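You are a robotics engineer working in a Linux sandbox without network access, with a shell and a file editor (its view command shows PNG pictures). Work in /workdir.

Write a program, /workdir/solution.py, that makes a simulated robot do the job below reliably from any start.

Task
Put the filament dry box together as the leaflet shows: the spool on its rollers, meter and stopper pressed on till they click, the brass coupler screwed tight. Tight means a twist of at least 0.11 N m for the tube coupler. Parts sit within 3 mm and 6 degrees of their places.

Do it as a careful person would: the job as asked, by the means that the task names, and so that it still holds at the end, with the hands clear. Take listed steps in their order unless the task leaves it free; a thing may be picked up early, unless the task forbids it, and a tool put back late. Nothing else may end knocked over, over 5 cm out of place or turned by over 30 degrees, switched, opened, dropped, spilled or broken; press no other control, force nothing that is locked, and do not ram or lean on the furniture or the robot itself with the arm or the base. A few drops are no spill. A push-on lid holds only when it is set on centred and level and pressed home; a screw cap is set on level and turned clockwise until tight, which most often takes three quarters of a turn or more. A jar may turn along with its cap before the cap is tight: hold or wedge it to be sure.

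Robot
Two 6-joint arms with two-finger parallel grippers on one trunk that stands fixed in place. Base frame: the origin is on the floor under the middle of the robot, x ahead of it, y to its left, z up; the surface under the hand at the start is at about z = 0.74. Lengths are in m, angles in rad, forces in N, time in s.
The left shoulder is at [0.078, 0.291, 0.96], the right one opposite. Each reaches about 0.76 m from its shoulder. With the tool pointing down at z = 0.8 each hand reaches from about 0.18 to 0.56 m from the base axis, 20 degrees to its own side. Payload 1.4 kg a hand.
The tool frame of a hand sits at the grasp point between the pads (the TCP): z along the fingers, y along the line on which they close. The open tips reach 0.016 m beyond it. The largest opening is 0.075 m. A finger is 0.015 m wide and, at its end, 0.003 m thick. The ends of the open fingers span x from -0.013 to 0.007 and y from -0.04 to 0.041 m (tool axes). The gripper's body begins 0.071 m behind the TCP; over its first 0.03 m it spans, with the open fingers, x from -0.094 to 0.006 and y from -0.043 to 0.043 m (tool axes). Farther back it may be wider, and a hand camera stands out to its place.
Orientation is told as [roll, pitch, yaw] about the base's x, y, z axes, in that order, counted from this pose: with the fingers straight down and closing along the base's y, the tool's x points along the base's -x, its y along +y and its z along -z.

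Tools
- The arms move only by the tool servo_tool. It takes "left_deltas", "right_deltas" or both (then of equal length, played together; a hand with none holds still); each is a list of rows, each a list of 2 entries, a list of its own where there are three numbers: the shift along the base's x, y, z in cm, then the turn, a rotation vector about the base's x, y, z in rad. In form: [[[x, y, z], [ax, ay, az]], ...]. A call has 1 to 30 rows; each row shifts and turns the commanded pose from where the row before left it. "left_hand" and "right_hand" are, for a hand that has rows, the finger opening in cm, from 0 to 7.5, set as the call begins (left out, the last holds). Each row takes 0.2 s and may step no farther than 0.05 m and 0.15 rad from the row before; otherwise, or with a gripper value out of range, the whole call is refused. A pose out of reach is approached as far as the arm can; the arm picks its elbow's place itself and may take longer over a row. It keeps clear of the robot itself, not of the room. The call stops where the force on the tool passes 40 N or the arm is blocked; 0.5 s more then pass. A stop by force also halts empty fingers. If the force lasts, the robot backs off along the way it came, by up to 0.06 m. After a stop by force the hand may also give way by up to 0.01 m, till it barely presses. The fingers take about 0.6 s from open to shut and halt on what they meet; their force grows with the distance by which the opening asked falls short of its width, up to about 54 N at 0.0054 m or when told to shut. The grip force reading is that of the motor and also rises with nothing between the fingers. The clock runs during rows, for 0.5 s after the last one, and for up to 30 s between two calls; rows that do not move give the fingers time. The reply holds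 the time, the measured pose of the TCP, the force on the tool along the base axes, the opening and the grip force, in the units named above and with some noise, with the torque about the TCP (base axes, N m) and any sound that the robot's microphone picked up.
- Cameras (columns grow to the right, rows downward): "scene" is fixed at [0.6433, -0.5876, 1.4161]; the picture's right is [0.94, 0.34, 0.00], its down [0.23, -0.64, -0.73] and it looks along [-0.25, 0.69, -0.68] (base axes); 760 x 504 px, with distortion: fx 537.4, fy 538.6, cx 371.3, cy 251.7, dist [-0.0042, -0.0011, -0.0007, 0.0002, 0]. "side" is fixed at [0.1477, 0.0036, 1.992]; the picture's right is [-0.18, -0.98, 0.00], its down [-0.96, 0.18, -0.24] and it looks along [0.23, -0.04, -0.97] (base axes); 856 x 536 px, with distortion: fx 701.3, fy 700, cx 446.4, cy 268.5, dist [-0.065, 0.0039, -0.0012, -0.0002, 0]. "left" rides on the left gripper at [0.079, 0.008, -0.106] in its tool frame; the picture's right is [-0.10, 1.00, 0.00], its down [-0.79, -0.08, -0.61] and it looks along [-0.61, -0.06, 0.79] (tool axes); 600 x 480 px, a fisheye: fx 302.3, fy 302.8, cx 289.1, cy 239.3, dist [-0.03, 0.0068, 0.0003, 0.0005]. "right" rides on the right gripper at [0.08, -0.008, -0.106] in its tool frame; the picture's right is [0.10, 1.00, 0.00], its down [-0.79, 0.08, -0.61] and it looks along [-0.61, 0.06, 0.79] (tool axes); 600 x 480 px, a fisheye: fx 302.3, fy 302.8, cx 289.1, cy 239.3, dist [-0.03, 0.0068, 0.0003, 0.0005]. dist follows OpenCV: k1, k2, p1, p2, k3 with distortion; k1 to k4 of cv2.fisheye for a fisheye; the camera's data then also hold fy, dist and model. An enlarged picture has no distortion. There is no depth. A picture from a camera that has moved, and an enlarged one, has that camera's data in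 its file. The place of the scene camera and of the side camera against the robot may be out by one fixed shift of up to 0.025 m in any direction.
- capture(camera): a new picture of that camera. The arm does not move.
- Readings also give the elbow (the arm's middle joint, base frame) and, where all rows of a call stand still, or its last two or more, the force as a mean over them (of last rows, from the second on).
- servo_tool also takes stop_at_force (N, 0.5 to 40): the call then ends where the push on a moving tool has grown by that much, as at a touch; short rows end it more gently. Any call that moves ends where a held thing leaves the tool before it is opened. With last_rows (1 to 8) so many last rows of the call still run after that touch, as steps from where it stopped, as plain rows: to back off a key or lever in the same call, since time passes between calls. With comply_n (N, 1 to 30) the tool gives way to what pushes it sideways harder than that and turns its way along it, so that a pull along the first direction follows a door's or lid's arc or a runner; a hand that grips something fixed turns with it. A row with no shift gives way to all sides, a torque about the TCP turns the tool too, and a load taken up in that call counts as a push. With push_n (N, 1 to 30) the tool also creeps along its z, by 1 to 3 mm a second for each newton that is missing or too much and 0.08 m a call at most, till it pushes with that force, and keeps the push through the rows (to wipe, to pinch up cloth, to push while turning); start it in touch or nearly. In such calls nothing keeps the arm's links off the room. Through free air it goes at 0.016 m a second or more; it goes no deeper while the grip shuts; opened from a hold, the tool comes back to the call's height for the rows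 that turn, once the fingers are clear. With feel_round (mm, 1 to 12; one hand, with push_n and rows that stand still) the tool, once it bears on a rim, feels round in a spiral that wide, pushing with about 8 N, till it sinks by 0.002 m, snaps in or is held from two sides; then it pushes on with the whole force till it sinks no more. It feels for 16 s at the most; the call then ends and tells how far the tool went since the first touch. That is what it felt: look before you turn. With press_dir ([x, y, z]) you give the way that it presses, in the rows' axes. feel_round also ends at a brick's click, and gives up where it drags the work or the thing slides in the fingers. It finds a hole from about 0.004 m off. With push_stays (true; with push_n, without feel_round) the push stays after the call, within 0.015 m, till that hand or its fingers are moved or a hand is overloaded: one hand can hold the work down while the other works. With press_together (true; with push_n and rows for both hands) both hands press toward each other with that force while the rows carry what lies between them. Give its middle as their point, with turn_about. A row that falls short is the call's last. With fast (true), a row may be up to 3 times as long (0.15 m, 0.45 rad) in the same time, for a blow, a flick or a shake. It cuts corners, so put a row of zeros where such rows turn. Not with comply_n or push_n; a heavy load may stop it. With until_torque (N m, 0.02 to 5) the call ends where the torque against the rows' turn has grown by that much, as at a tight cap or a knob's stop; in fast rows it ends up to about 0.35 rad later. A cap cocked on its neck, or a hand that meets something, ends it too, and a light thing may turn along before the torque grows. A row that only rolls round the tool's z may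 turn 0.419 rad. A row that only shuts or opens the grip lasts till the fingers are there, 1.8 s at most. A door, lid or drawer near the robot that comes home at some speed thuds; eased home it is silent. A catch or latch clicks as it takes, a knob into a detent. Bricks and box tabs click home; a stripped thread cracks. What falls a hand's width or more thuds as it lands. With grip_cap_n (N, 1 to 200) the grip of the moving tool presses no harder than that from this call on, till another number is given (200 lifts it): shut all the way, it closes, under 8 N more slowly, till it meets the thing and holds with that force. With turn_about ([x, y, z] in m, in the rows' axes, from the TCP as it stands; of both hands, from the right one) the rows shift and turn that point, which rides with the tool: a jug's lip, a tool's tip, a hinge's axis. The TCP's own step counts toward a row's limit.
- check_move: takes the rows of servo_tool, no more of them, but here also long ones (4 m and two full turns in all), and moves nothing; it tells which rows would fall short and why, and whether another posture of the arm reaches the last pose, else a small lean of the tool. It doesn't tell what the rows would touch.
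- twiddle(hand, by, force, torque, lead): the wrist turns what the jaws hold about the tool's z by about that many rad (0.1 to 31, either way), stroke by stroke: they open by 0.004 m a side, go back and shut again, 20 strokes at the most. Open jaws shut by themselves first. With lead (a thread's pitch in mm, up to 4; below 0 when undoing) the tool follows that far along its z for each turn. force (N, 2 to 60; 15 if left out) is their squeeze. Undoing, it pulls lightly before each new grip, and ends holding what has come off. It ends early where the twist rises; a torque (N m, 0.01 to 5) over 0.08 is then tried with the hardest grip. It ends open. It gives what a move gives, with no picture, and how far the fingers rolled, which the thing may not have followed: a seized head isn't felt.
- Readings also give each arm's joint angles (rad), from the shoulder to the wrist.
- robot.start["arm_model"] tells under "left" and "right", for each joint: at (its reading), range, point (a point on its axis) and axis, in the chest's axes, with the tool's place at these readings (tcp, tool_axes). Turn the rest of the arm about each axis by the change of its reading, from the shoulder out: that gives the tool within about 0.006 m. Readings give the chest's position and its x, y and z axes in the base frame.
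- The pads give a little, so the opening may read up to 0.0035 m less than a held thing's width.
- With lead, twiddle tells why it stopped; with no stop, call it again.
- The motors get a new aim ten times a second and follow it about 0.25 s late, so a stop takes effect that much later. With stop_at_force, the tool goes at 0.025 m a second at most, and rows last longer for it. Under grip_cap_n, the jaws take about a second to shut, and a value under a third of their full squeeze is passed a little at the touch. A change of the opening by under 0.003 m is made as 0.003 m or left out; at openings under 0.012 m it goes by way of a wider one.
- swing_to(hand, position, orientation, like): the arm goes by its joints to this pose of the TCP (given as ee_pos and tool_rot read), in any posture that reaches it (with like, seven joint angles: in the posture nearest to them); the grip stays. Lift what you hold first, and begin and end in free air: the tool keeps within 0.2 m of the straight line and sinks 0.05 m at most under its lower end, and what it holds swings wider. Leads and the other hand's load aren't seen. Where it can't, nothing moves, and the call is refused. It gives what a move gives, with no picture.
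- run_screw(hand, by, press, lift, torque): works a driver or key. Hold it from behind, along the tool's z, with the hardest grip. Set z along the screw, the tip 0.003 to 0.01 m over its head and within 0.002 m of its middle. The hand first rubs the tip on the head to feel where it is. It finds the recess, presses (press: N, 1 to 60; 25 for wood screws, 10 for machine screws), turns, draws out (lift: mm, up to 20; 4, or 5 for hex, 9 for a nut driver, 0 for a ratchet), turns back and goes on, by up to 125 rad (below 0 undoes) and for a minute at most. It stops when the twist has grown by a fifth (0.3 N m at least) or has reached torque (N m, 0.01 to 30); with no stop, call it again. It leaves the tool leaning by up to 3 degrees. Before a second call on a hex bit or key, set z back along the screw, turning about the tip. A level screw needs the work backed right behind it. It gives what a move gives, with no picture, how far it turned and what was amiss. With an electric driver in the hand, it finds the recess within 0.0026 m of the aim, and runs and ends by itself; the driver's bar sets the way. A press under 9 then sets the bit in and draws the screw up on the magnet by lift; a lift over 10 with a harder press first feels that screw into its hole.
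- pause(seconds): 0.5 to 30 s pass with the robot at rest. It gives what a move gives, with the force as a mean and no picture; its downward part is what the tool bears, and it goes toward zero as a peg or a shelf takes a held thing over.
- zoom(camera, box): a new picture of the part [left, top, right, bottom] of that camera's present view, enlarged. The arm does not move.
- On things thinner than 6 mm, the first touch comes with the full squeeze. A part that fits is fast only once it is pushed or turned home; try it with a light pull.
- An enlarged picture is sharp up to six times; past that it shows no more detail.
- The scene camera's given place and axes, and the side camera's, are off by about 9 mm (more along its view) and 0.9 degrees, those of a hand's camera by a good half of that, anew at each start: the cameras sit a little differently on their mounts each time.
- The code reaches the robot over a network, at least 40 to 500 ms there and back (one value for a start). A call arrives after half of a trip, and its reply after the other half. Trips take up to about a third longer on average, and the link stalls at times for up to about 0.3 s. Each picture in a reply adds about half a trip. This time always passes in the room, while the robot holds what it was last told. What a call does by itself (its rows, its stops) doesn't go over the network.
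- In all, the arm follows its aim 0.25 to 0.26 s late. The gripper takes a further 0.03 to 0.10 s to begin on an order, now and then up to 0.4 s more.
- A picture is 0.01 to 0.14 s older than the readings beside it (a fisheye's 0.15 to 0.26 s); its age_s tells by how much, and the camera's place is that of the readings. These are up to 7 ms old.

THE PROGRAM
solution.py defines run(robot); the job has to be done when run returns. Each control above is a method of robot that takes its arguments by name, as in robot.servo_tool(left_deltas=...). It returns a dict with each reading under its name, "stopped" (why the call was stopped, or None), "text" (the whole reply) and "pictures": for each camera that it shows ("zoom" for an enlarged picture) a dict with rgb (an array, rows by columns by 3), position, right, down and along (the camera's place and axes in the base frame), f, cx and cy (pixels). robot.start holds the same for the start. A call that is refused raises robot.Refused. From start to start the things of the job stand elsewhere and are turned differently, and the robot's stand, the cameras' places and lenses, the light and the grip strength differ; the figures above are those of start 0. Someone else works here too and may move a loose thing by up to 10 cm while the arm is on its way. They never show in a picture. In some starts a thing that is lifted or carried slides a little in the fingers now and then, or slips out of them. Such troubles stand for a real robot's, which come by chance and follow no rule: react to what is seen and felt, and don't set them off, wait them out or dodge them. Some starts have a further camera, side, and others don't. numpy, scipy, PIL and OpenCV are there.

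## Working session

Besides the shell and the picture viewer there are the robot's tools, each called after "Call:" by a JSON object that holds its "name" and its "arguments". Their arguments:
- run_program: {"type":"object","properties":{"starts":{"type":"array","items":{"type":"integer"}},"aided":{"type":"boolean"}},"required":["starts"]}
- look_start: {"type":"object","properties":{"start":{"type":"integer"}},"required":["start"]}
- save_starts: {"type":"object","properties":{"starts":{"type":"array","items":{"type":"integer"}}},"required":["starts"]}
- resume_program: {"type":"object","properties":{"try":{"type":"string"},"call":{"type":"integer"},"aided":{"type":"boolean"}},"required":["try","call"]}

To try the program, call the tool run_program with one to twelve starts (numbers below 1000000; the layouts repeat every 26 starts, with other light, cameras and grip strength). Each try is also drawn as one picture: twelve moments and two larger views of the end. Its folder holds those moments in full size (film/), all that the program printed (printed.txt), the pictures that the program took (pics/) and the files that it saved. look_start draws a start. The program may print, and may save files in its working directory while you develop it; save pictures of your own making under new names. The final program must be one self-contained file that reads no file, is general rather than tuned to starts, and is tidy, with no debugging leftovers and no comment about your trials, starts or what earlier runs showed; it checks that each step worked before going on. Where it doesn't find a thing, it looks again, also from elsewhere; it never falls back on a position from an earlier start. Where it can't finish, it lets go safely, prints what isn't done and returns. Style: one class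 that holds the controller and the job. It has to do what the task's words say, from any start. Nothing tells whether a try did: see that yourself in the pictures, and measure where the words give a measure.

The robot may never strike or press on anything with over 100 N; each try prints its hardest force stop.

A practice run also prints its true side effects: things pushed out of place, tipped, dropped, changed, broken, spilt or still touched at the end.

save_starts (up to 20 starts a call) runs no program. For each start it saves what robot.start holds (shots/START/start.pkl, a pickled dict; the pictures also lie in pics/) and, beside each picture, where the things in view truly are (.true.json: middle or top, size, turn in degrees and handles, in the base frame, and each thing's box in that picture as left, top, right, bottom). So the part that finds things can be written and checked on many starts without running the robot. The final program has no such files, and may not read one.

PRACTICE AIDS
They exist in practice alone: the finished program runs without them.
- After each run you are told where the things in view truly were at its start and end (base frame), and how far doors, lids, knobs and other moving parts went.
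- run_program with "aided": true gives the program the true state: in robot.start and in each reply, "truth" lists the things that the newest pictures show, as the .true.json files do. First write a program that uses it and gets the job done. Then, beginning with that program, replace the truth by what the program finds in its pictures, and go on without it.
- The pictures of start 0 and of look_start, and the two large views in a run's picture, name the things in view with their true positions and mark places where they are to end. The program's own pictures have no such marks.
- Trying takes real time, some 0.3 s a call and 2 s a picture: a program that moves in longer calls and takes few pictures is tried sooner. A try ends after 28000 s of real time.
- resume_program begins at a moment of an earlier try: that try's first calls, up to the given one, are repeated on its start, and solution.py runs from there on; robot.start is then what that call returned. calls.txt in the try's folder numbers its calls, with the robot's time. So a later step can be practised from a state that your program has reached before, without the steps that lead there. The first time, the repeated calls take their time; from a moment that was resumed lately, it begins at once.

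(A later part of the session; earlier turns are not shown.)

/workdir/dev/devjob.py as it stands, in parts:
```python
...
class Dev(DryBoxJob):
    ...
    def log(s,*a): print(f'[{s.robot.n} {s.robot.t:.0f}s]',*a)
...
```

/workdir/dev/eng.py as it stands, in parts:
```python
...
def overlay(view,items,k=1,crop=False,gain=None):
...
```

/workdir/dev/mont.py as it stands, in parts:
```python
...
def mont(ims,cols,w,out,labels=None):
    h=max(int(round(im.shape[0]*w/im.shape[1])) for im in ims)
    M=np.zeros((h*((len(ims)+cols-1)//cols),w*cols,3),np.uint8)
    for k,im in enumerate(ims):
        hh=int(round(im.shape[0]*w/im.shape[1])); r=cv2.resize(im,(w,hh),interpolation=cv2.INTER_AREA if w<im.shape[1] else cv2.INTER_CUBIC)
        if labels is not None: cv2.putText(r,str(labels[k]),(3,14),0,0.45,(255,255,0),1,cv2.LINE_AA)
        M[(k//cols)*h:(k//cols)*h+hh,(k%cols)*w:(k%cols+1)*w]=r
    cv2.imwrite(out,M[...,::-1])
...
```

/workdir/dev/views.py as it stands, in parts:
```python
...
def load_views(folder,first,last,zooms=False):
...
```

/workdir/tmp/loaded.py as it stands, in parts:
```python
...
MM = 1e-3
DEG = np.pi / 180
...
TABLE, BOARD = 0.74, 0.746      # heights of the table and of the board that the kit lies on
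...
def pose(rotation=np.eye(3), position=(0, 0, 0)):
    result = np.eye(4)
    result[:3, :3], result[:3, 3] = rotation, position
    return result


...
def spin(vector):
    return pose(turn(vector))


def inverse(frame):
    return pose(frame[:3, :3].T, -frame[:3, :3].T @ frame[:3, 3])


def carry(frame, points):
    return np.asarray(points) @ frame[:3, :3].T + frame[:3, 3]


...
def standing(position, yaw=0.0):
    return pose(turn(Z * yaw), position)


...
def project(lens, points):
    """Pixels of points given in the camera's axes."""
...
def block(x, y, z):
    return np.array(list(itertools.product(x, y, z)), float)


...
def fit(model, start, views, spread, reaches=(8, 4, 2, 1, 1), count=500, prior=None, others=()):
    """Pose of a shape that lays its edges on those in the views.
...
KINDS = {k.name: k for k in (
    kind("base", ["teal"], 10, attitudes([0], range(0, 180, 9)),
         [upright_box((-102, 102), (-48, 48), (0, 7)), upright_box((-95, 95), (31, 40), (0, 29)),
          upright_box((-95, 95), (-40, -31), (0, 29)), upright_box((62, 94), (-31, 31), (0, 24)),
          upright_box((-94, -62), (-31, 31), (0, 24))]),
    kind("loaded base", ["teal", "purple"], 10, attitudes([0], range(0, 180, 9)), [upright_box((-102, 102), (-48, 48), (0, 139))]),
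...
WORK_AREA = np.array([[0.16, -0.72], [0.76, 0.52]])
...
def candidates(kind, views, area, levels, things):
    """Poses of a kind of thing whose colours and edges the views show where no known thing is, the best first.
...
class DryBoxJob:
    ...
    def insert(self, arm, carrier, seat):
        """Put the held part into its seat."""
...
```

```bash
cd /workdir; cat src/b_fit.py src/c_models.py; cat dev/views.py
```

```text
# ---------------------------------------------------------------- colours

# Each paint as ranges of log(red / green), log(blue / green) and log(brightness / the wood's).
PAINTS = {
    "teal": ((-9, -0.30), (-0.35, 0.17), (-9, 9)),
    "green": ((-9, -0.08), (-0.4, 0.1), (-9, 9)),      # teal, also through the hood's clear wall
    "red": ((0.6, 9), (-0.6, 0.4), (-9, 9)),
    "blue": ((-9, -0.04), (0.08, 9), (-9, 9)),
    "purple": ((0.12, 9), (0.05, 9), (-9, 9)),
    "brass": ((-9, 0.75), (-9, -0.48), (-9, 9)),
    "white": ((-0.05, 0.17), (-0.24, 0.1), (-1.7, 9)),
    "grey": ((-0.06, 0.2), (-0.3, 0.08), (-3, 0.25)),
    "granule": ((0.18, 0.6), (-0.8, -0.24), (-1.9, 0.1)),
    "black": ((-0.2, 0.42), (-0.6, 0.2), (-9, -0.8)),
    "display": ((-0.12, 0.09), (-0.33, -0.08), (-1.3, 9)),
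    "card": ((0.18, 0.45), (-0.55, -0.2), (-1.7, 0.1)),
    "finger": ((-0.2, 0.2), (-0.33, 0.2), (-9, -0.35)),
    "paper": ((-0.05, 0.16), (-0.22, 0.1), (-0.6, 9)),
    "pale": ((0.08, 0.225), (-0.46, -0.22), (-0.5, 9)),
    "any": ((-9, 9), (-9, 9), (-9, 9)),
    "lit brass": ((-0.1, 0.75), (-9, -0.52), (-9, 9)),
    "lit white": ((-0.05, 0.15), (-0.13, 0.1), (0.03, 9)),
    "lit grey": ((-0.06, 0.15), (-0.125, 0.08), (-0.7, 0.2)),
    "lit granule": ((0.18, 0.6), (-0.8, -0.24), (-1.3, 0.1)),
    "lit card": ((0.18, 0.45), (-0.55, -0.2), (-1.2, 0.1)),
    "lit display": ((-0.12, 0.08), (-0.3, -0.08), (-0.6, 9)),
}
PAINT_NAMES = list(PAINTS)
PAINT_RANGES = np.array(list(PAINTS.values()), np.float32)
WOOD_CHROMA = np.array([0.17, -0.31])


def wood_tone(rgb):
    """Log colour of the table's wood in a picture: the white balance and brightness reference."""
    tones = np.log(rgb[::4, ::4].reshape(-1, 3) + 4.0)
    red, blue = tones[:, 0] - tones[:, 1], tones[:, 2] - tones[:, 1]
    wood = tones[(red > 0.03) & (red < 0.36) & (blue < -0.14) & (blue > -0.55)]
    if len(wood) < 300:
        return None
    wood = wood[wood[:, 1] >= np.median(wood[:, 1])]
    green = np.median(wood[:, 1])
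    red, blue = np.median(wood[:, [0, 2]] - wood[:, [1]], 0) - WOOD_CHROMA
    return np.array([green + red, green, green + blue], np.float32)


def likeness(tones, paint):
    """How well balanced log colours match a paint (an index into PAINTS), from 0 to 1."""
    features = np.stack([tones[..., 0] - tones[..., 1], tones[..., 2] - tones[..., 1], tones[..., 1]], -1)
    ranges = PAINT_RANGES[paint]
    inside = np.minimum(features - ranges[..., 0], ranges[..., 1] - features) / np.float32([0.06, 0.06, 0.3])
    return np.clip(0.5 + inside, 0, 1).min(-1)


def blurred(view, sigma):
    sigma = 0.7 * 1.5 ** max(0, round(np.log(sigma / 0.7) / np.log(1.5)))
    if sigma not in view.blurs:
        view.blurs[sigma] = cv2.GaussianBlur(view.rgb.astype(np.float32), (0, 0), sigma)
    return view.blurs[sigma]


# ---------------------------------------------------------------- shapes

def block(x, y, z):
    return np.array(list(itertools.product(x, y, z)), float)


def lathe(profile, centre=(0, 0), sides=36):
    """Corner points of a body of revolution about z, from (radius, height) pairs."""
    angles = np.arange(sides) * 2 * np.pi / sides
    return np.array([[centre[0] + r * np.cos(a), centre[1] + r * np.sin(a), z] for r, z in profile for a in angles])


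def slab(half_x, half_y, corner, heights):
    """Corner points of a plate with rounded corners."""
    angles = np.linspace(0, np.pi / 2, 6)
    return np.array([[sx * (half_x - corner * (1 - np.cos(a))), sy * (half_y - corner * (1 - np.sin(a))), z]
                     for sx in (-1, 1) for sy in (-1, 1) for a in angles for z in heights])


def shape(*solids):
    """A union of convex solids, each given as (paint, corner points in mm), with its edges."""
    corners, ends, sides, planes, paints = [], [], [], [], []
    for paint, points in solids:
        hull = ConvexHull(points * MM)
        _, first, face = np.unique(np.round(hull.equations, 6) + 0.0, axis=0, return_index=True, return_inverse=True)
        face = face.ravel()
        for i, k in itertools.product(range(len(face)), range(3)):
            j = hull.neighbors[i, k]
            if face[i] < face[j]:
                ends.append(np.delete(hull.simplices[i], k) + sum(map(len, corners)))
                sides.append(hull.equations[[i, j], :3])
        corners.append(points * MM)
        planes.append(hull.equations[first])
        paints.append(PAINT_NAMES.index(paint))
    corners, sides = np.concatenate(corners), np.array(sides)
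    low, high = corners.min(0), corners.max(0)
    return Record(corners=corners, ends=np.array(ends), sides=sides, planes=planes, paints=paints, low=low, high=high,
                  sharp=(sides[:, 0] * sides[:, 1]).sum(1) < np.cos(24 * DEG), centre=(low + high) / 2)


def cast(model, origin, directions):
    """Distance, paint and normal of what rays meet first on a shape (inf and -1 for a miss)."""
    count = len(directions)
    nearest, paints, normals = np.full(count, np.inf), np.full(count, -1), np.zeros((count, 3))
    for planes, paint in zip(model.planes, model.paints):
        slope = directions @ planes[:, :3].T
        slope[np.abs(slope) < 1e-9] = 1e-9
        reach = -(planes[:, :3] @ origin + planes[:, 3]) / slope
        entries = np.where(slope < 0, reach, -np.inf)
        face = entries.argmax(1)
        entry = entries[np.arange(count), face]
        hit = (entry > 0) & (entry < np.minimum(np.where(slope > 0, reach, np.inf).min(1), nearest))
        nearest[hit], paints[hit], normals[hit] = entry[hit], paint, planes[face[hit], :3]
    return nearest, paints, normals


def first_hits(eye, rays, others):
    """Distance along each ray to the nearest of the (shape, pose) pairs."""
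    depths = np.full(len(rays), np.inf)
    for model, frame in others:
        middle, radius = carry(frame, model.centre) - eye, length(model.high - model.low) / 2
        near = np.flatnonzero(rays @ middle > np.sqrt(max(middle @ middle - radius ** 2, 0)) - (length(middle) < radius))
        if len(near):
            depths[near] = np.minimum(depths[near], cast(model, carry(inverse(frame), eye), rays[near] @ frame[:3, :3])[0])
    return depths


def hidden(eye, points, others):
    """Which points lie behind, or just in front of, one of the (shape, pose) pairs."""
    return first_hits(eye, unit(points - eye), others) < length(points - eye) + MM


def in_picture(view, points, border=3):
    local = carry(inverse(view.pose), points)
    pixels = project(view.lens, local)
    height, width = view.rgb.shape[:2]
    inside = (local[:, 2] > 0.02) & (pixels > border).all(1) & (pixels < [width - border, height - border]).all(1)
    if view.lens.get("model") == "fisheye":
        inside &= unit(local)[:, 2] > np.cos(60 * DEG)
    return inside


def visible_edges(model, frame, view, grain, count, others=()):
    """Points along the edges of a shape that a view should show, with the paints on their two sides."""
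    eye = carry(inverse(frame), view.pose[:3, 3])
    start, end = model.corners[model.ends[:, 0]], model.corners[model.ends[:, 1]]
    facing = ((eye - start)[:, None] * model.sides).sum(2) > 0
    chosen = np.flatnonzero((facing[:, 0] != facing[:, 1]) | (facing[:, 0] & model.sharp))
    spans = length(np.cross(end - start, unit(start - eye)))[chosen]
    marks = (np.arange(count) + 0.5) / count * spans.sum()
    slot = np.searchsorted(np.cumsum(spans), marks)
    edge, share = chosen[slot], (1 - (np.cumsum(spans)[slot] - marks) / spans[slot])[:, None]
    points = start[edge] * (1 - share) + end[edge] * share
    along = unit(end - start)[edge]
    across = unit(np.cross(along, points - eye))
    rays = unit(np.concatenate([points - grain * across, points + grain * across, points]) - eye)
    depth, paint, normal = (a.reshape(3, count, *a.shape[1:]) for a in cast(model, eye, rays))
    keep = (depth[2] > length(points - eye) - 0.4 * MM) & in_picture(view, carry(frame, points))
    keep &= (paint[0] != paint[1]) | ((paint[0] >= 0) & ((normal[0] * normal[1]).sum(1) < np.cos(30 * DEG)))
    for side in (-1, 1):
        rest = np.flatnonzero(keep)
        beside = carry(frame, points[rest] + side * (grain + MM) * across[rest])
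        keep[rest] = ~hidden(view.pose[:3, 3], beside, [*view.blockers, *others])
    rise = (normal[1] - normal[0]) @ frame[2, :3]
    return Record(points=points[keep], along=along[keep], across=across[keep], paint=paint[:2, keep], rise=rise[keep],
                  edge=edge[keep], share=share[keep])


def match_edges(edges, frame, view, reach):
    """For each edge point, the offset across the edge (pixels) of the best matching edge in the picture."""
    to_lens = inverse(view.pose) @ frame
    pixels = project(view.lens, carry(to_lens, edges.points))
    along = unit(project(view.lens, carry(to_lens, edges.points + 1e-4 * edges.along)) - pixels)
    sideways = (project(view.lens, carry(to_lens, edges.points + 1e-4 * edges.across)) - pixels) / 1e-4
    normal = unit(sideways - along * (sideways * along).sum(1, keepdims=True))
    scale = np.median((sideways * normal).sum(1))
    step = max(0.8, reach * scale / 10)
    taps = np.arange(-13, 14) * step
    grid = (pixels[:, None, None] + taps[None, :, None, None] * normal[:, None, None]
            + np.array([-1.5, 0, 1.5])[None, None, :, None] * step * along[:, None, None])
    grid = grid.reshape(len(pixels), -1, 2).astype(np.float32)
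    strip = cv2.remap(blurred(view, 0.8 * step), grid, None, cv2.INTER_LINEAR, borderMode=cv2.BORDER_REPLICATE)
    strip = strip.reshape(len(pixels), len(taps), 3, 3).mean(2)
    tones = np.log(strip + 4) - view.tone
    slope = strip[:, 2:] - strip[:, :-2]
    steep = length(slope)
    contrast = steep[:, 2:-2] / (length(strip[:, 3:-3]) + 30)
    score = contrast ** 2 / (contrast ** 2 + 0.05 ** 2)
    score *= (steep[:, 2:-2] >= steep[:, 1:-3]) & (steep[:, 2:-2] > steep[:, 3:-1])
    flanks = (tones[:, 1:-5], tones[:, 5:-1])
    for side in (0, 1):
        own, other = edges.paint[side][:, None], edges.paint[1 - side][:, None]
        score *= np.where(own >= 0, 0.1 + 0.9 * likeness(flanks[side], own), 1 - 0.7 * likeness(flanks[side], other))
    matt_crease = ((edges.paint[0] == edges.paint[1]) & (edges.paint[0] != PAINT_NAMES.index("brass")))[:, None]
    score *= np.where(matt_crease & (edges.rise[:, None] * np.sign(slope[:, 2:-2, 1]) < -0.25), 0.15, 1)
    best = (score * np.exp(-0.5 * (taps[3:-3] / max(reach * scale * 0.7, 2)) ** 2)).argmax(1)
    rows = np.arange(len(best))
    before, peak, after = (steep[rows, best + k] for k in (1, 2, 3))
    offset = taps[best + 3] + step * np.clip(0.5 * (before - after) / np.minimum(before - 2 * peak + after, -1e-6), -1, 1)
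    return Record(pixels=pixels + offset[:, None] * normal, normal=normal, score=score[rows, best], scale=scale)


def edge_gaps(edges, matches, frame, view):
    """Distances (m, at the shape) between projected edge points and their matches."""
    pixels = project(view.lens, carry(inverse(view.pose) @ frame, edges.points))
    return ((matches.pixels - pixels) * matches.normal).sum(1) / matches.scale


def distinct_length(matches, hits, grain=1.5 * MM):
    """The length of the edges in a picture that were hit, each stretch of them counted once."""
    order = np.argsort(-hits)
    _, first = np.unique(np.round(matches.pixels[order] / matches.scale / grain), axis=0, return_index=True)
    return hits[order[first]].sum() * grain


def fit(model, start, views, spread, reaches=(8, 4, 2, 1, 1), count=500, prior=None, others=()):
    """Pose of a shape that lays its edges on those in the views.

    spread is the uncertainty of the prior pose (start, unless given) as six standard deviations or as a covariance;
    reaches are the search widths in mm. The result's support is the share of the expected edges that was found.
    """
    prior = start if prior is None else prior
    spread = np.asarray(spread, float)
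    stiffness = np.diag(spread ** -2) if spread.ndim == 1 else np.linalg.inv(spread)
    frame, found, normal = start, [], stiffness
    for reach in np.array(reaches) * MM:
        found, independent = [], 60 * min(1.0, MM / reach)
        for view in views:
            pixel = length(carry(frame, model.centre) - view.pose[:3, 3]) / view.lens["f"]
            edges = visible_edges(model, frame, view, max(1.3 * pixel, 0.12 * reach, 0.3 * MM), count, others)
            if len(edges.points) >= 8:
                found.append((edges, match_edges(edges, frame, view, reach), view, max(0.2 * reach, 0.5 * pixel)))
        for _ in range(4):
            normal, pull = stiffness.copy(), stiffness @ between(frame, prior)
            for edges, matches, view, sigma in found:
                gaps = edge_gaps(edges, matches, frame, view)
                slopes = np.stack([gaps - edge_gaps(edges, matches, nudged(frame, 1e-5 * e), view) for e in np.eye(6)], 1) / 1e-5
                weight = matches.score / (1 + (gaps / (1.5 * sigma)) ** 2) / sigma ** 2 * independent / count
                normal += slopes.T @ (slopes * weight[:, None])
                pull += slopes.T @ (gaps * weight)
            frame = nudged(frame, np.linalg.solve(normal, pull))
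    hits = [m.score * (np.abs(edge_gaps(e, m, frame, v)) < max(2 * sigma, 0.5 * MM)) for e, m, v, sigma in found]
    explained = sum(distinct_length(matches, each) for (_, matches, _, _), each in zip(found, hits))
    hits = np.concatenate(hits) if hits else np.zeros(0)
    return Record(pose=frame, support=hits.sum() / (len(hits) + 0.04 * count), seen=len(hits) / count, explained=explained)


# ---------------------------------------------------------------- the kit and the gripper (mm)

def base_solids():
    solids = [("teal", slab(102, 48, 6, (0, 7)))]
    for s in (-1, 1):
        for x0, x1, c0, c1 in ((-95, -39.4, 2, 1.5), (-32.6, 32.6, 1.5, 1.5), (39.4, 95, 1.5, 2)):
            solids.append(("teal", np.r_[block((x0, x1), (s * 31, s * 40), (1, 25)),
                                         block((x0 + c0, x1 - c1), (s * 31, s * 38), (28.8,))]))
        solids += [("teal", block((-95, 95), (s * 31, s * 40), (1, 19))),
                   ("teal", block((-95, 95), (s * 38, s * 40), (1, 24.9))),
                   ("teal", block((s * 62, s * 65.5), (-31, 31), (1, 23.7))),
                   ("teal", block((s * 90.5, s * 94), (-31, 31), (1, 23.7)))]
        solids += [("teal", block((e * 62, e * 94), (s * 26.5, s * 31), (1, 23.7))) for e in (-1, 1)]
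    return solids


def hood_shape(teal):
    solids = [(teal, slab(99, 44, 4, (140.3, 143))),
              (teal, np.r_[slab(21.8, 6.8, 2, (142, 165)), slab(20.3, 5.3, 1, (166.8,))]),
              ("white", lathe([(4.9, 143), (4.9, 150.2), (3.9, 151.2)], (46, -22), 20)),
              ("brass", lathe([(5, 143), (5, 150), (4, 151)], (76, 16), 20))]
    ring = lathe([(20.8, 142), (20.8, 149.3), (24.3, 142), (24.3, 149.3)], (-62, 0), 24).reshape(4, 24, 3)
    solids += [(teal, np.r_[ring[:, k - 1], ring[:, k]]) for k in range(24)]
    for s in (-1, 1):
        solids += [(teal, block((-98.6, 98.6), (s * 41.2, s * 44), (0, 6))),
                   (teal, block((s * 96.3, s * 98.7), (-43.9, 43.9), (0, 6)))]
    return shape(*solids)


def both_ends(*solids):
    return [(paint, points * [1, 1, s]) for paint, points in solids for s in (-1, 1)]


def basket_shape():
    rim = [slab(145 - inset, 115 - inset, 20 - inset, (0,)) for inset in (0, 4.5)]
    order = np.argsort(np.arctan2(rim[0][:, 1], rim[0][:, 0]))
    outer, inner = rim[0][order], rim[1][order]
    walls = [np.array([outer[k - 1], outer[k], inner[k - 1], inner[k]]) for k in range(len(order))]
    return shape(*[("paper", np.r_[wall, wall + Z * 60]) for wall in walls])


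SPOOL = [("purple", lathe([(53.7, -19.5), (53.7, 19.5)], sides=48)),
         *both_ends(("card", lathe([(60, 19.5), (60, 22)], sides=48)), ("black", lathe([(16, 0), (16, 22.05)], sides=24)))]
CARTRIDGE = [("grey", np.r_[slab(11, 25, 2, (-27.8, 27.8)), slab(9.8, 23.8, 1, (-29, 29))]),
             ("granule", block((-11.05, 11.05), (-21.4, 21.4), (-22.1, 22.1))),
             ("granule", block((-7.25, 7.25), (-25.05, 25.05), (-22.1, 22.1)))]
LEAFLET_SLANT = 30 * DEG
SHAPES = {
    "leaflet": shape(("paper", carry(spin(Y * LEAFLET_SLANT), block((0, 3), (-210, 210), (1, 297))))),
    "basket": basket_shape(),
    "shirts": shape(("blue", block((-94, 94), (-114, 114), (0, 40)))),
    "board": shape(("pale", slab(285, 150, 8, (0, 6))), ("grey", block((147, 243), (-110, -42), (5, 8.5))),
                   *[("grey", np.r_[block((156, 244), (50, 110), (5, 9)), block(end, (50, 110), (21,))])
                     for end in ((156, 159), (241, 244))]),
    "base": shape(*base_solids()),
    "loaded base": shape(*base_solids(), *[(paint, points[:, [0, 2, 1]] + Z * 79) for paint, points in SPOOL],
                         *[(paint, points + [x, 0, 36.5]) for paint, points in CARTRIDGE for x in (-78, 78)]),
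    "hood": hood_shape("teal"),
    "fallen hood": hood_shape("green"),
    "roller": shape(("white", lathe([(8, -25), (8, 25)], sides=24)),
                    *both_ends(("white", lathe([(8, 24), (10.5, 26.5), (10.5, 29.6)], sides=24)),
                               ("any", lathe([(2.3, 27), (2.3, 36.5)], sides=16)))),
    "spool": shape(*SPOOL),
    "cartridge": shape(*CARTRIDGE),
    "meter": shape(("black", lathe([(20.35, -8), (20.35, 7), (19.35, 8)])),
                   ("display", block((-15.1, 15.1), (-8.75, 8.75), (0, 8.05)))),
    "stopper": shape(("red", lathe([(8.5, -7.7), (8.5, 6.2), (7, 7.7)])), ("any", lathe([(5.2, -7.75), (5.2, 0)], sides=24))),
    "coupler": shape(("brass", lathe([(10.7, -9), (10.7, 3)])), ("blue", lathe([(6, 3), (6, 7.5)])),
                     ("blue", lathe([(7, 7), (7, 9)])), ("any", lathe([(2, 8), (2, 9.02)], sides=24))),
}
FINGER_SECTIONS = ((16, -4.1, 5.3, -0.3, 2), (14.5, -5.5, 6.5, -0.35, 2.5), (-13, -30, 6.8, 0.66, 7.5),
                   (-53.7, -66.1, 6.6, 3.25, 24.8))      # z, back x, front x, inner y, outer y
PALM = shape(("finger", block((-96, 9), (-70, 70), (-85, -50))), ("finger", lathe([(30, -200), (30, -80)], (-44, 0), 12)))
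STAND = shape(("finger", block((-100, 162), (-420, 420), (790, 857))))


@functools.lru_cache
def fingers_shape(opening):
    half = opening / 2 / MM
    solids = []
    for s in (-1, 1):
        cuts = [block((back, front), (s * (half + inner), s * (half + outer)), (z,))
                for z, back, front, inner, outer in FINGER_SECTIONS]
        solids += [("finger", np.concatenate(cuts[:3])), ("finger", np.concatenate(cuts[2:]))]
    return shape(*solids)

"""views of a run between two calls, posed with the run's final calibration"""
import sys; sys.path.insert(0,'/workdir/dev')
from devjob import *
class Fake:
    start={}; truth={}; n=0; t=0
def load_views(folder,first,last,zooms=False):
    job=Dev.resume(Fake(),folder+'/state_end.pkl'); rp=Replay(folder); out=[]; files=list(rp.files); joints={}
    for n,(name,k,r) in enumerate(rp.log,1):
        if isinstance(r,str): continue
        if 'left_ee_pos' in r:
            for arm in job.arms: joints[arm.name]=(solve_joints(inverse(arm.foot)@job.reported_tool(r,arm.name)),r[arm.name+'_opening'])
        for a,p in (r.get('pictures') or {}).items():
            f=files.pop(0)
            if first<=n<=last and (name=='capture' or zooms and name=='zoom'):
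                arm=job.arms[k['camera']=='right']; lens=arm.lens if name=='capture' else {x:p[x] for x in('f','cx','cy')}
                v=job.posed(Record(rgb=cv2.imread(f)[...,::-1].copy(),lens=lens,arm=arm,joints=joints[arm.name][0],opening=joints[arm.name][1])); v.n=n; v.truth=r.get('truth'); out.append(v)
    return job,out
def joints_at(job,folder,n):
    rp=Replay(folder)
    for name,k,r in rp.log[:n][::-1]:
        if not isinstance(r,str) and 'left_ee_pos' in r: return [solve_joints(inverse(arm.foot)@job.reported_tool(r,arm.name)) for arm in job.arms]
```

```bash
cd /workdir; cat src/j_job.py
```

```text
    # ------------------------------------------------------------ the job

    def free_seats(self, thing):
        """The part's carrier, and the poses of those seats on it that no other part has taken."""
        name, seats = SEATS[thing.kind.name]
        carrier = self.things[name]
        taken = [other.pose[:3, 3] for other in self.things.values() if other.kind is thing.kind and other.carrier and other is not thing]
        return carrier, [seat for seat in carrier.pose @ seats if all(length(seat[:3, 3] - place) > 0.02 for place in taken)]

    def misfit(self, thing):
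        """How far a part is from the nearest of its free seats: aside, up or down, and turned."""
        poses = np.concatenate([seat @ thing.kind.turns for seat in self.free_seats(thing)[1]])
        centre = thing.kind.shape.centre
        offsets = carry_each(poses, centre[None])[:, 0] - carry(thing.pose, centre)
        angles = length(turn_of(poses @ inverse(thing.pose)))
        if len(thing.kind.turns) >= len(ROUND):
            angles = np.arccos(np.clip(poses[:, :3, 2] @ thing.pose[:3, 2], -1, 1))
        misfits = np.c_[length(offsets[:, :2]), np.abs(offsets[:, 2]), angles]
        return misfits[(misfits / thing.kind.leeway).max(1).argmin()]

    def is_seated(self, thing):
        """Whether a part seems to be in a seat; one that was so before is given more leeway."""
        return (self.misfit(thing) < thing.kind.leeway * (2 if thing.carrier else 1)).all()

    def judge(self, arm, thing):
        """From a picture of a part and its carrier together: "seated", "amiss" or "unseen"."""
        carrier, view = self.free_seats(thing)[0], self.close_up(arm, thing, 0.045)
        self.track(carrier, view)
        if not self.refit(thing, view):
            return "unseen"
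        if thing.name in ("hood", "meter"):
            self.orient(thing, [view])
        if not self.is_seated(thing):
            return "amiss"
        thing.carrier = carrier
        return "seated"

    def inspect(self, parts):
        """Judge some parts from above, from a second place those that don't seem seated, and note what is to be done.

        Where a bound part seems amiss, it is the carrier that is looked for anew.
        """
        carrier, verdicts = self.free_seats(parts[-1])[0], {}
        model = carrier.kind.shape
        outline = carry(carrier.pose, block(*np.c_[model.low, model.high][:2], (model.high[2],)))
        for arm in self.nearest_first(carrier.pose):
            tops = [[*thing.pose[:2, 3], carry(thing.pose, thing.kind.shape.corners)[:, 2].max() + 0.005] for thing in parts]
            with contextlib.suppress(NoWay):
                self.choose(arm)
                self.vantage(arm, np.r_[tops, outline], np.ones(len(parts) + len(outline)), (0.2, 0.33))
                if self.track(carrier, self.close_up(arm, carrier)):
                    verdicts.update({thing.name: self.judge(arm, thing) for thing in parts})
            parts = [thing for thing in parts if verdicts.get(thing.name) != "seated"]
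            if not parts:
                return
        for thing in parts:
            if verdicts.get(thing.name) == "unseen":
                self.lost.append(thing)
            elif not verdicts or is_bound(thing):
                self.lost.append(carrier)
            else:
                unseat(thing)

    def leave(self, arm, thing):
        """Take the hand off a part in its seat, and see how it lies."""
        self.release(arm)
        if self.judge(arm, thing) != "seated":
            self.inspect([thing])

    def insert(self, arm, carrier, seat):
        """Put the held part into its seat."""
        thing, kind = arm.held, arm.held.kind
        seat = inverse(carrier.pose) @ self.pose_for(arm, [carrier.pose @ seat], "seat")
        self.travel(arm, joints_for(arm, self.over(arm, carrier.pose @ seat, kind.looks[0])))
        for height in kind.looks[1:]:
            self.compare(arm, carrier, seat)
            arm.engaged = True
            self.glide(arm, self.over(arm, carrier.pose @ seat, height), 0.007)
        aim = seat
        for misses in range(5):
            self.dip(arm, carrier, aim)
            self.lower(arm, carrier.pose @ aim)
            self.compare(arm, carrier, seat)
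            if self.entered(thing):
                return
            if misses:
                aim = inverse(carrier.pose) @ shift(self.error_of_sight(arm, carrier.pose @ seat)) @ carrier.pose @ seat
            self.glide(arm, self.over(arm, carrier.pose @ aim, kind.looks[-1] + 0.003), 0.006)
        raise self.missing(carrier, f"doesn't take the {thing.name}")

    def error_of_sight(self, arm, seat):
        """How far along the line of sight a part is misjudged that rests on its seat's rim, by the height that it seems to have."""
        ray = unit(arm.held.pose[:3, 3] - (true_tool(arm) @ arm.mount)[:3, 3])
        return ray * np.clip((self.height_over(arm, seat) - arm.held.kind.rim) * ray[2] / (ray[2] ** 2 + 0.05), -3.5 * MM, 3.5 * MM)

    def entered(self, thing):
        """Whether a held part is so far in its seat that it can't miss it."""
        return (self.misfit(thing) < np.maximum(thing.kind.leeway, [5 * MM, min(0.6 * thing.kind.rim, 6.5 * MM), 10 * DEG])).all()

    def best_poke(self, thing):
        """The arm and the pose of the shut hand, from a part's top, in which pressing on it bends the arm least."""
        tools, options = shift(top_of(thing)) @ POKES, []
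        for arm in self.arms:
            costs = self.effort(arm, tools, np.zeros(len(tools)), self.obstacles(thing), 0.005)
            for k in np.flatnonzero(np.isfinite(costs)):
                joints = joints_for(arm, tools[k])
                aim = joints + self.give(arm, joints, TIPS, -Z * PRESSING[-1])
                cost = costs[k] + 40 * length(between(tools[k], true_tool(arm, aim))[:3]) + 20 * max(0, 0.05 - joint_room(aim))
                options.append(Record(arm=arm, poke=POKES[k], cost=cost))
        if not options:
            raise NoWay(f"no hand gets at the {thing.name} to press it")
        return cheapest(options)

    def press(self, thing):
        """Press a seated part home with the shut fingertips."""
        best = self.best_poke(thing)
        arm = best.arm
        self.choose(arm)
        self.travel(arm, joints_for(arm, shift(top_of(thing)) @ best.poke @ shift(-Z * STANDOFF)), 0)
        if self.judge(arm, thing) != "seated":
            return self.inspect([thing])
        arm.engaged, touch = True, shift(top_of(thing)) @ best.poke
        self.glide(arm, shift(Z * 0.007) @ touch, 0.008)
        self.settle(arm, shift(Z * 0.006) @ touch, TIPS, (1.2 * MM, 2.5 * MM, 0.05), 4)
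        self.glide(arm, shift(-Z * 0.002) @ touch, 0.003, fine=True, free=False)
        self.bear_down(arm)
        thing.fast = "snap" in self.heard
        arm.mishaps += [arm.joints] * (not thing.fast)
        self.leave(arm, thing)

    def stroke(self, arm):
        """The tool's poses, step by step, that turn the held coupler clockwise as far as there is room, also to draw back."""
        axis = shift(arm.held.pose[:3, 3])
        tools = axis @ spins(Z, -np.arange(0, 4, SCREW_STEP)) @ inverse(axis) @ true_tool(arm)
        path, drawn_back = joints_for(arm, np.array([tools, tools @ shift(-Z * 0.8 * STANDOFF)]))
        free = np.minimum(joint_room(path), joint_room(drawn_back))[1:] > 0.02
        free &= np.abs(np.diff(path, axis=0)).max(1) < 2.5 * SCREW_STEP
        stalling = (drawn_back[1:, 2] < 0.75) & (drawn_back[1:, 3] > 1.42)      # the arm nearly straight, the wrist far bent
        free[2 * AT_ONCE:] &= ~stalling[2 * AT_ONCE:]
        free[free] = arm_clearance(arm, path[1:][free], hand_balls(arm.width + SPARE / 2), self.obstacles()) > -0.003
        return tools[1:1 + np.append(free, False).argmin()]

    def screw(self, arm):
        """Turn the held coupler, bearing on it lightly, till it resists or the wrist is at its end; returns whether it is tight.

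        It goes step by step where the twist is not known to be low, so that the box isn't turned along.
        An arm can bind in a long stroke, so the coupler counts as tight only if it resists a fresh grip at once.
        """
        thing, arm.load, twists = arm.held, -BEARING, []
        self.grip(arm, 0, grip_cap_n=HARD)
        tools, done, sunk = self.stroke(arm), 0, 0.0
        while done < len(tools):
            before, steps = true_tool(arm), 1 if done < 4 or max(twists[-2:]) > RISING else 5
            sunk = min(sunk, before[2, 3] - tools[0, 2, 3])
            path = joints_for(arm, shift(Z * sunk) @ tools[done:done + steps])
            if joint_room(path).min() < 0:
                break
            self.drive(arm, path, free=False)
            done += steps
            thing.turned -= between(before, true_tool(arm))[5] / (2 * np.pi)
            twists.append(arm.torque[2])
            if any(len(twists) >= running and min(twists[-running:]) > twist for twist, running in RESISTING):
                return done <= AT_ONCE
        return False

    def advance(self, thing):
        """Make the next move toward a part's being home."""
        if thing.carrier and thing.name in PRESSED:
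            return self.press(thing)
        if thing.name in FASTENED and abs(thing.pose[2, 2]) < 0.7:
            self.study(thing)
        plan, self.heard = self.plan(thing), ""
        arm = plan.arm
        self.grasp(plan)
        if plan.carrier is self.board:
            self.lift(arm)
            return self.put_aside(arm, self.pose_for(arm, [self.board.pose @ plan.seat], "take"))
        if thing.carrier is None:
            self.lift(arm)
            self.insert(arm, plan.carrier, plan.seat)
        if thing.name == "coupler":
            thing.carrier = plan.carrier
            thing.fast = self.screw(arm)
        self.leave(arm, thing)
        if thing.turned > MOST_TURNS and not thing.fast:
            unseat(thing)

    def free_hands(self):
        """Let go of a part that is in its seat; put any other aside, or else back where it was taken."""
        for arm in self.arms:
            thing = arm.held
            if thing is None:
                if arm.engaged:
                    self.release(arm)
            elif thing.carrier or self.entered(thing):
                self.leave(arm, thing)
            else:
                if arm.engaged:
                    self.lift(arm)
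                with contextlib.suppress(NoWay):
                    self.put_aside(arm, self.pose_for(arm, self.places_aside(thing), "take"))
                if arm.held is not None:
                    self.put_aside(arm, self.grounded(thing, arm.origin @ arm.grasp))

    def clear_up(self):
        """Get the hands free and find what is lost."""
        self.free_hands()
        for name in dict.fromkeys(thing.name for thing in self.lost):
            thing = self.things[name]
            self.find(thing)
            self.lost = [other for other in self.lost if other is not thing]
            if name in PARTS and (self.misfit(thing)[:2] < 0.015).all():
                self.inspect([thing])
            else:
                unseat(thing)

    @contextlib.contextmanager
    def trying(self):
        """Go on after a trouble or a reckoning that has no result, and remember the postures in which the hands had it."""
        try:
            yield
        except (Trouble, ValueError) as trouble:
            print(f"Trying again: {trouble}.")
            for arm in self.arms:
                arm.mishaps += [arm.joints] * arm.engaged

    def install(self, thing):
        """Work on a part till it is home; a stroke that gets the coupler on doesn't count as an attempt."""
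        attempts = 0
        while self.lost or not is_home(thing):
            if attempts == ATTEMPTS:
                raise Trouble(f"the {thing.name} could not be fitted")
            turned = thing.turned
            with self.trying():
                self.clear_up()
                if not self.lost and not is_home(thing):
                    self.advance(thing)
            attempts += thing.turned < turned + 0.04

    def assemble(self):
        """Find the kit and take the leaflet's steps in their order, checking the parts of each before they are covered."""
        for _ in range(3):
            with self.trying():
                self.free_hands()
                self.survey()
                break
        else:
            raise Trouble("the kit was not found")
        for names in STEPS:
            parts = [self.things[name] for name in names]
            for _ in range(4):
                for thing in parts:
                    self.install(thing)
                with self.trying():
                    self.free_hands()
                    self.inspect(parts)
                    if not self.lost and all(map(is_home, parts)):
                        break
            else:
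                raise Trouble("a part doesn't stay in its seat")

    def withdraw(self):
        """Leave nothing in the hands, and take them clear."""
        with contextlib.suppress(Trouble, ValueError):
            self.free_hands()
        for arm in self.arms:
            with contextlib.suppress(Trouble, ValueError):
                if arm.held is not None:
                    self.lower(arm, shift(Z * (TABLE - arm.held.pose[2, 3])) @ arm.held.pose)
                    self.release(arm)
            with contextlib.suppress(Trouble, ValueError):
                self.park(arm)

    def run(self):
        """Do the job. Whatever ends it, the hands let go, and what isn't done is told."""
        try:
            self.assemble()
        except Exception as reason:
            print(f"Giving up: {reason}.")
            self.withdraw()
            home = {name for name, thing in self.things.items() if is_home(thing)} - {thing.name for thing in self.lost}
            print("Not done: " + (", ".join(name for name in PARTS if name not in home) or "the last check") + ".")
        else:
            self.withdraw()
            print("The dry box is put together.")


def run(robot):
    DryBoxJob(robot).run()
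```

```bash
cd /workdir; cat > tmp/gl.py <<'EOF'
import sys; sys.path.insert(0,'/workdir/dev')
from views import *
np.set_printoptions(precision=2,suppress=True)
job,V=load_views('runs/051_start167',189,270)
K=KINDS['cartridge']
best=None
for yaw in range(0,180,15):
    P=standing([.436,.009,.758],yaw*DEG)@spin(Y*np.pi/2)
    f=fit(K.shape,P,V[:4],[.008]*3+[.12]*3,(10,6,4,3,2.5),160)
    print(yaw,round(f.support,2),f.pose[:3,3])
    if best is None or f.support>best.support: best=f
P=best.pose
sg=np.sign(P[2,0])
ims=[]
for v in V[:18]:
    tones=np.log(cv2.GaussianBlur(v.rgb.astype(np.float32),(0,0),1.05)+4)-v.tone
    def at(pts):
        px=project(v.lens,carry(inverse(v.pose)@P,pts*MM)).round().astype(int); px=np.clip(px,0,[599,479]); t=np.median(tones[px[:,1],px[:,0]],0); return np.array([t[0]-t[1],t[2]-t[1],t[1]])
    f=fit(K.shape,P,[v],[.002]*3+[.02]*3,(3,2.5),160)
    print(v.n,v.arm.name,'window',at(block((11*sg,),range(-15,16,5),range(-15,16,5))),'frame',at(block((11*sg,),range(-15,16,5),(-25.5,25.5))),f'{f.support:.2f} {f.seen:.2f}',v.tone)
    ims.append(overlay(v,[(K.shape,P)],3,True))
mont(ims,6,200,'tmp/m.png',[str(v.n) for v in V])
EOF
python3 tmp/gl.py; cat runs/051_start167/printed.txt | tail -30
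```

```text
0 0.07 [0.43 0.   0.76]
15 0.13 [0.43 0.01 0.75]
30 0.24 [0.42 0.01 0.76]
45 0.27 [0.42 0.01 0.76]
60 0.17 [0.43 0.01 0.75]
75 0.07 [0.43 0.01 0.75]
90 0.06 [0.44 0.01 0.75]
105 0.07 [0.43 0.01 0.76]
120 0.12 [0.43 0.02 0.75]
135 0.09 [0.43 0.01 0.76]
150 0.08 [0.43 0.01 0.75]
165 0.07 [0.43 0.01 0.76]
191 right window [ 0.14 -0.23  0.11] frame [ 0.08 -0.07  0.01] 0.37 0.64 [5.21 5.3  5.38]
193 right window [ 0.2  -0.31  0.06] frame [ 0.09 -0.09  0.01] 0.46 0.66 [5.21 5.3  5.38]
195 right window [ 0.15 -0.22  0.12] frame [ 0.08 -0.06  0.  ] 0.43 0.57 [5.21 5.3  5.38]
197 right window [ 0.17 -0.23  0.09] frame [ 0.15 -0.16 -0.06] 0.38 0.68 [5.21 5.3  5.38]
199 right window [ 0.09 -0.11  0.25] frame [ 0.08 -0.08  0.11] 0.29 0.70 [5.21 5.3  5.38]
201 right window [ 0.17 -0.26  0.1 ] frame [ 0.16 -0.19 -0.17] 0.32 0.68 [5.21 5.3  5.38]
205 left window [ 0.19 -0.25  0.13] frame [ 0.08 -0.08  0.03] 0.38 0.68 [5.11 5.18 5.25]
207 left window [ 0.19 -0.25  0.16] frame [ 0.11 -0.15  0.01] 0.29 0.48 [5.11 5.18 5.25]
210 right window [ 0.12 -0.19  0.21] frame [ 0.15 -0.15 -0.05] 0.30 0.68 [5.21 5.3  5.38]
212 right window [ 0.2  -0.32  0.06] frame [ 0.12 -0.11 -0.03] 0.33 0.59 [5.21 5.3  5.38]
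214 right window [ 0.16 -0.27  0.17] frame [ 0.15 -0.16 -0.14] 0.35 0.64 [5.21 5.3  5.38]
216 right window [ 0.17 -0.28  0.12] frame [ 0.08 -0.08  0.08] 0.30 0.62 [5.21 5.3  5.38]
218 right window [ 0.14 -0.17 -0.49] frame [ 0.12 -0.19 -0.29] 0.00 0.00 [5.21 5.3  5.38]
221 left window [ 0.2  -0.31 -0.32] frame [ 0.2  -0.31 -0.28] 0.00 0.00 [5.11 5.18 5.25]
223 left window [ 0.1  -0.09  0.26] frame [ 0.1  -0.09 -0.25] 0.21 0.68 [5.11 5.18 5.25]
225 left window [ 0.14 -0.14  0.22] frame [ 0.15 -0.16 -0.1 ] 0.25 0.75 [5.11 5.18 5.25]
227 left window [ 0.01 -0.17 -3.6 ] frame [ 0.01 -0.17 -3.6 ] 0.00 0.00 [5.11 5.18 5.25]
229 left window [ 0.15 -0.19  0.25] frame [ 0.07 -0.07  0.07] 0.23 0.75 [5.11 5.18 5.25]
```

View /workdir/tmp/m.png

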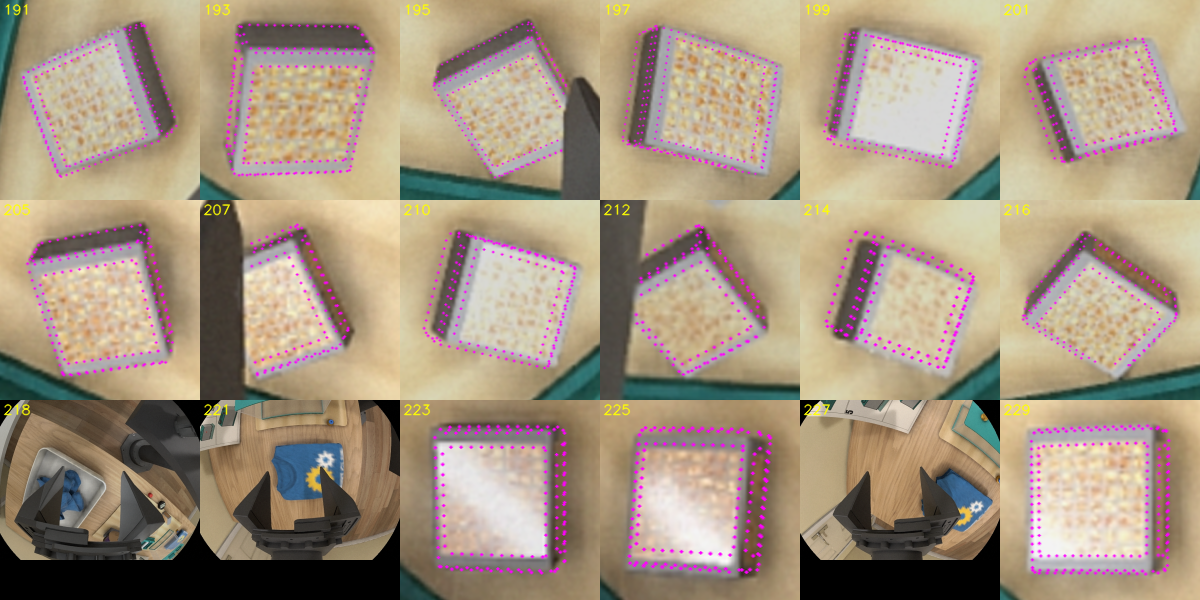

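```bash
cd /workdir; cat > tmp/gl2.py <<'EOF'
import sys,time; sys.path.insert(0,'/workdir/dev')
from views import *
np.set_printoptions(precision=3,suppress=True)
job,V=load_views('runs/051_start167',189,400)
print([v.n for v in V])
K=KINDS['cartridge']
for n,t in job.things.items(): print(n,t.pose[:3,3],t.carrier.name if t.carrier else None)
thing=[t for n,t in job.things.items() if 'cart' in n and t.carrier is None][0]
known=[t for t in job.things.values() if t is not thing]
import copy
for paints in (["lit grey","lit granule"],["lit grey"],["grey"]):
    k=Record(**{**vars(K),'paints':paints,'name':'c'+''.join(paints)}); KINDS[k.name]=k
    for views,rad in ((V[:4],.14),(V[:8],.24),(V[:18],1)):
        area=np.clip([np.array([.43,.05])-rad,np.array([.43,.05])+rad],*WORK_AREA)
        t=time.time()
        F=candidates(k,views,area,np.arange(TABLE+.003,BOARD,.01),known)
        print(paints,len(views),f'{time.time()-t:.1f}s',[(f.pose[:3,3].round(3).tolist(),round(f.support,2),round(f.score,2)) for f in F[:4]])
EOF
python3 tmp/gl2.py; cat runs/051_start167/printed.txt | tail -30; ls runs/051_start167 | head -20
```

```text
[191, 193, 195, 197, 199, 201, 205, 207, 210, 212, 214, 216, 218, 221, 223, 225, 227, 229, 232, 234, 236, 238, 240, 242, 245, 247, 250, 252, 254, 256, 258, 261, 263, 266, 268, 270, 274, 276, 278, 280, 282, 284, 287, 289, 295, 297, 299, 302, 304, 306, 310, 312, 316, 318, 320, 322, 324, 328, 330, 332, 334, 336, 340, 342, 344, 346, 348, 350, 354, 356, 360, 362, 364, 366, 368, 371, 373, 375, 377, 379, 382, 385, 387, 389, 391, 393, 397, 399]
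base [0.529 0.014 0.746] None
hood [0.482 0.222 0.744] None
leaflet [0.661 0.121 0.744] None
spool [ 0.532 -0.184  0.809] None
basket [ 0.477 -0.487  0.74 ] None
meter [ 0.293 -0.08   0.755] None
stopper [ 0.289 -0.178  0.749] None
coupler [0.364 0.296 0.756] None
roller 1 [ 0.532 -0.022  0.768] base
roller 2 [0.526 0.05  0.768] base
cartridge 1 [ 0.314 -0.281  0.878] None
cartridge 2 [ 0.326 -0.003  0.777] None
shirts [0.458 0.456 0.74 ] None
['lit grey', 'lit granule'] 4 11.1s [([0.4, -0.007, 0.759], np.float32(0.07), np.float64(0.26)), ([0.473, -0.049, 0.773], np.float32(0.03), np.float64(0.24)), ([0.536, 0.143, 0.771], np.float32(0.06), np.float64(0.24)), ([0.381, -0.018, 0.761], np.float32(0.06), np.float64(0.23))]
['lit grey', 'lit granule'] 8 9.5s [([0.611, -0.022, 0.765], np.float32(0.18), np.float64(0.39)), ([0.615, 0.018, 0.766], np.float32(0.15), np.float64(0.36)), ([0.611, -0.06, 0.767], np.float32(0.14), np.float64(0.35)), ([0.62, 0.048, 0.762], np.float32(0.11), np.float64(0.32))]
['lit grey', 'lit granule'] 18 12.8s [([0.615, -0.048, 0.76], np.float32(0.11), np.float64(0.32)), ([0.624, 0.031, 0.756], np.float32(0.09), np.float64(0.3)), ([0.618, 0.016, 0.76], np.float32(0.1), np.float64(0.3)), ([0.568, -0.352, 0.769], np.float32(0.1), np.float64(0.3))]
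['lit grey'] 4 3.0s [([0.425, 0.013, 0.755], np.float32(0.27), np.float64(0.41)), ([0.517, 0.031, 0.765], np.float32(0.11), np.float64(0.31)), ([0.521, 0.05, 0.767], np.float32(0.15), np.float64(0.31)), ([0.523, -0.03, 0.767], np.float32(0.1), np.float64(0.28))]
['lit grey'] 8 9.0s [([0.425, 0.014, 0.753], np.float32(0.23), np.float64(0.4)), ([0.351, -0.157, 0.772], np.float32(0.11), np.float64(0.34)), ([0.364, -0.143, 0.764], np.float32(0.06), np.float64(0.34)), ([0.36, -0.144, 0.769], np.float32(0.09), np.float64(0.33))]
['lit grey'] 18 11.6s [([0.424, 0.012, 0.756], np.float32(0.26), np.float64(0.42)), ([0.362, -0.145, 0.769], np.float32(0.09), np.float64(0.32)), ([0.366, -0.142, 0.765], np.float32(0.05), np.float64(0.32)), ([0.528, 0.058, 0.76], np.float32(0.19), np.float64(0.3))]
['grey'] 4 8.1s [([0.425, 0.013, 0.755], np.float32(0.27), np.float64(0.46)), ([0.291, -0.079, 0.775], np.float32(0.1), np.float64(0.4)), ([0.422, 0.011, 0.753], np.float32(0.19), np.float64(0.4)), ([0.416, -0.002, 0.754], np.float32(0.15), np.float64(0.37))]
['grey'] 8 9.4s [([0.626, -0.07, 0.771], np.float32(0.18), np.float64(0.43)), ([0.634, 0.087, 0.766], np.float32(0.13), np.float64(0.41)), ([0.297, -0.077, 0.77], np.float32(0.1), np.float64(0.4)), ([0.291, -0.079, 0.769], np.float32(0.11), np.float64(0.4))]
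['grey'] 18 6.9s [([0.734, -0.093, 0.768], np.float32(0.31), np.float64(0.57)), ([0.677, 0.315, 0.767], np.float32(0.13), np.float64(0.44)), ([0.638, -0.068, 0.761], np.float32(0.08), np.float64(0.42)), ([0.291, -0.077, 0.77], np.float32(0.08), np.float64(0.4))]
calls.txt
film
film.png
loaded.py
log.txt
o_0041_roller1.jpg
o_0044_roller1.jpg
o_0052_hold.jpg
o_0054_hold.jpg
o_0055_base.jpg
o_0057_hold.jpg
o_0058_base.jpg
o_0064_hold.jpg
o_0065_base.jpg
o_0071_hold.jpg
o_0072_base.jpg
o_0078_hold.jpg
o_0079_base.jpg
o_0085_hold.jpg
o_0086_base.jpg
```

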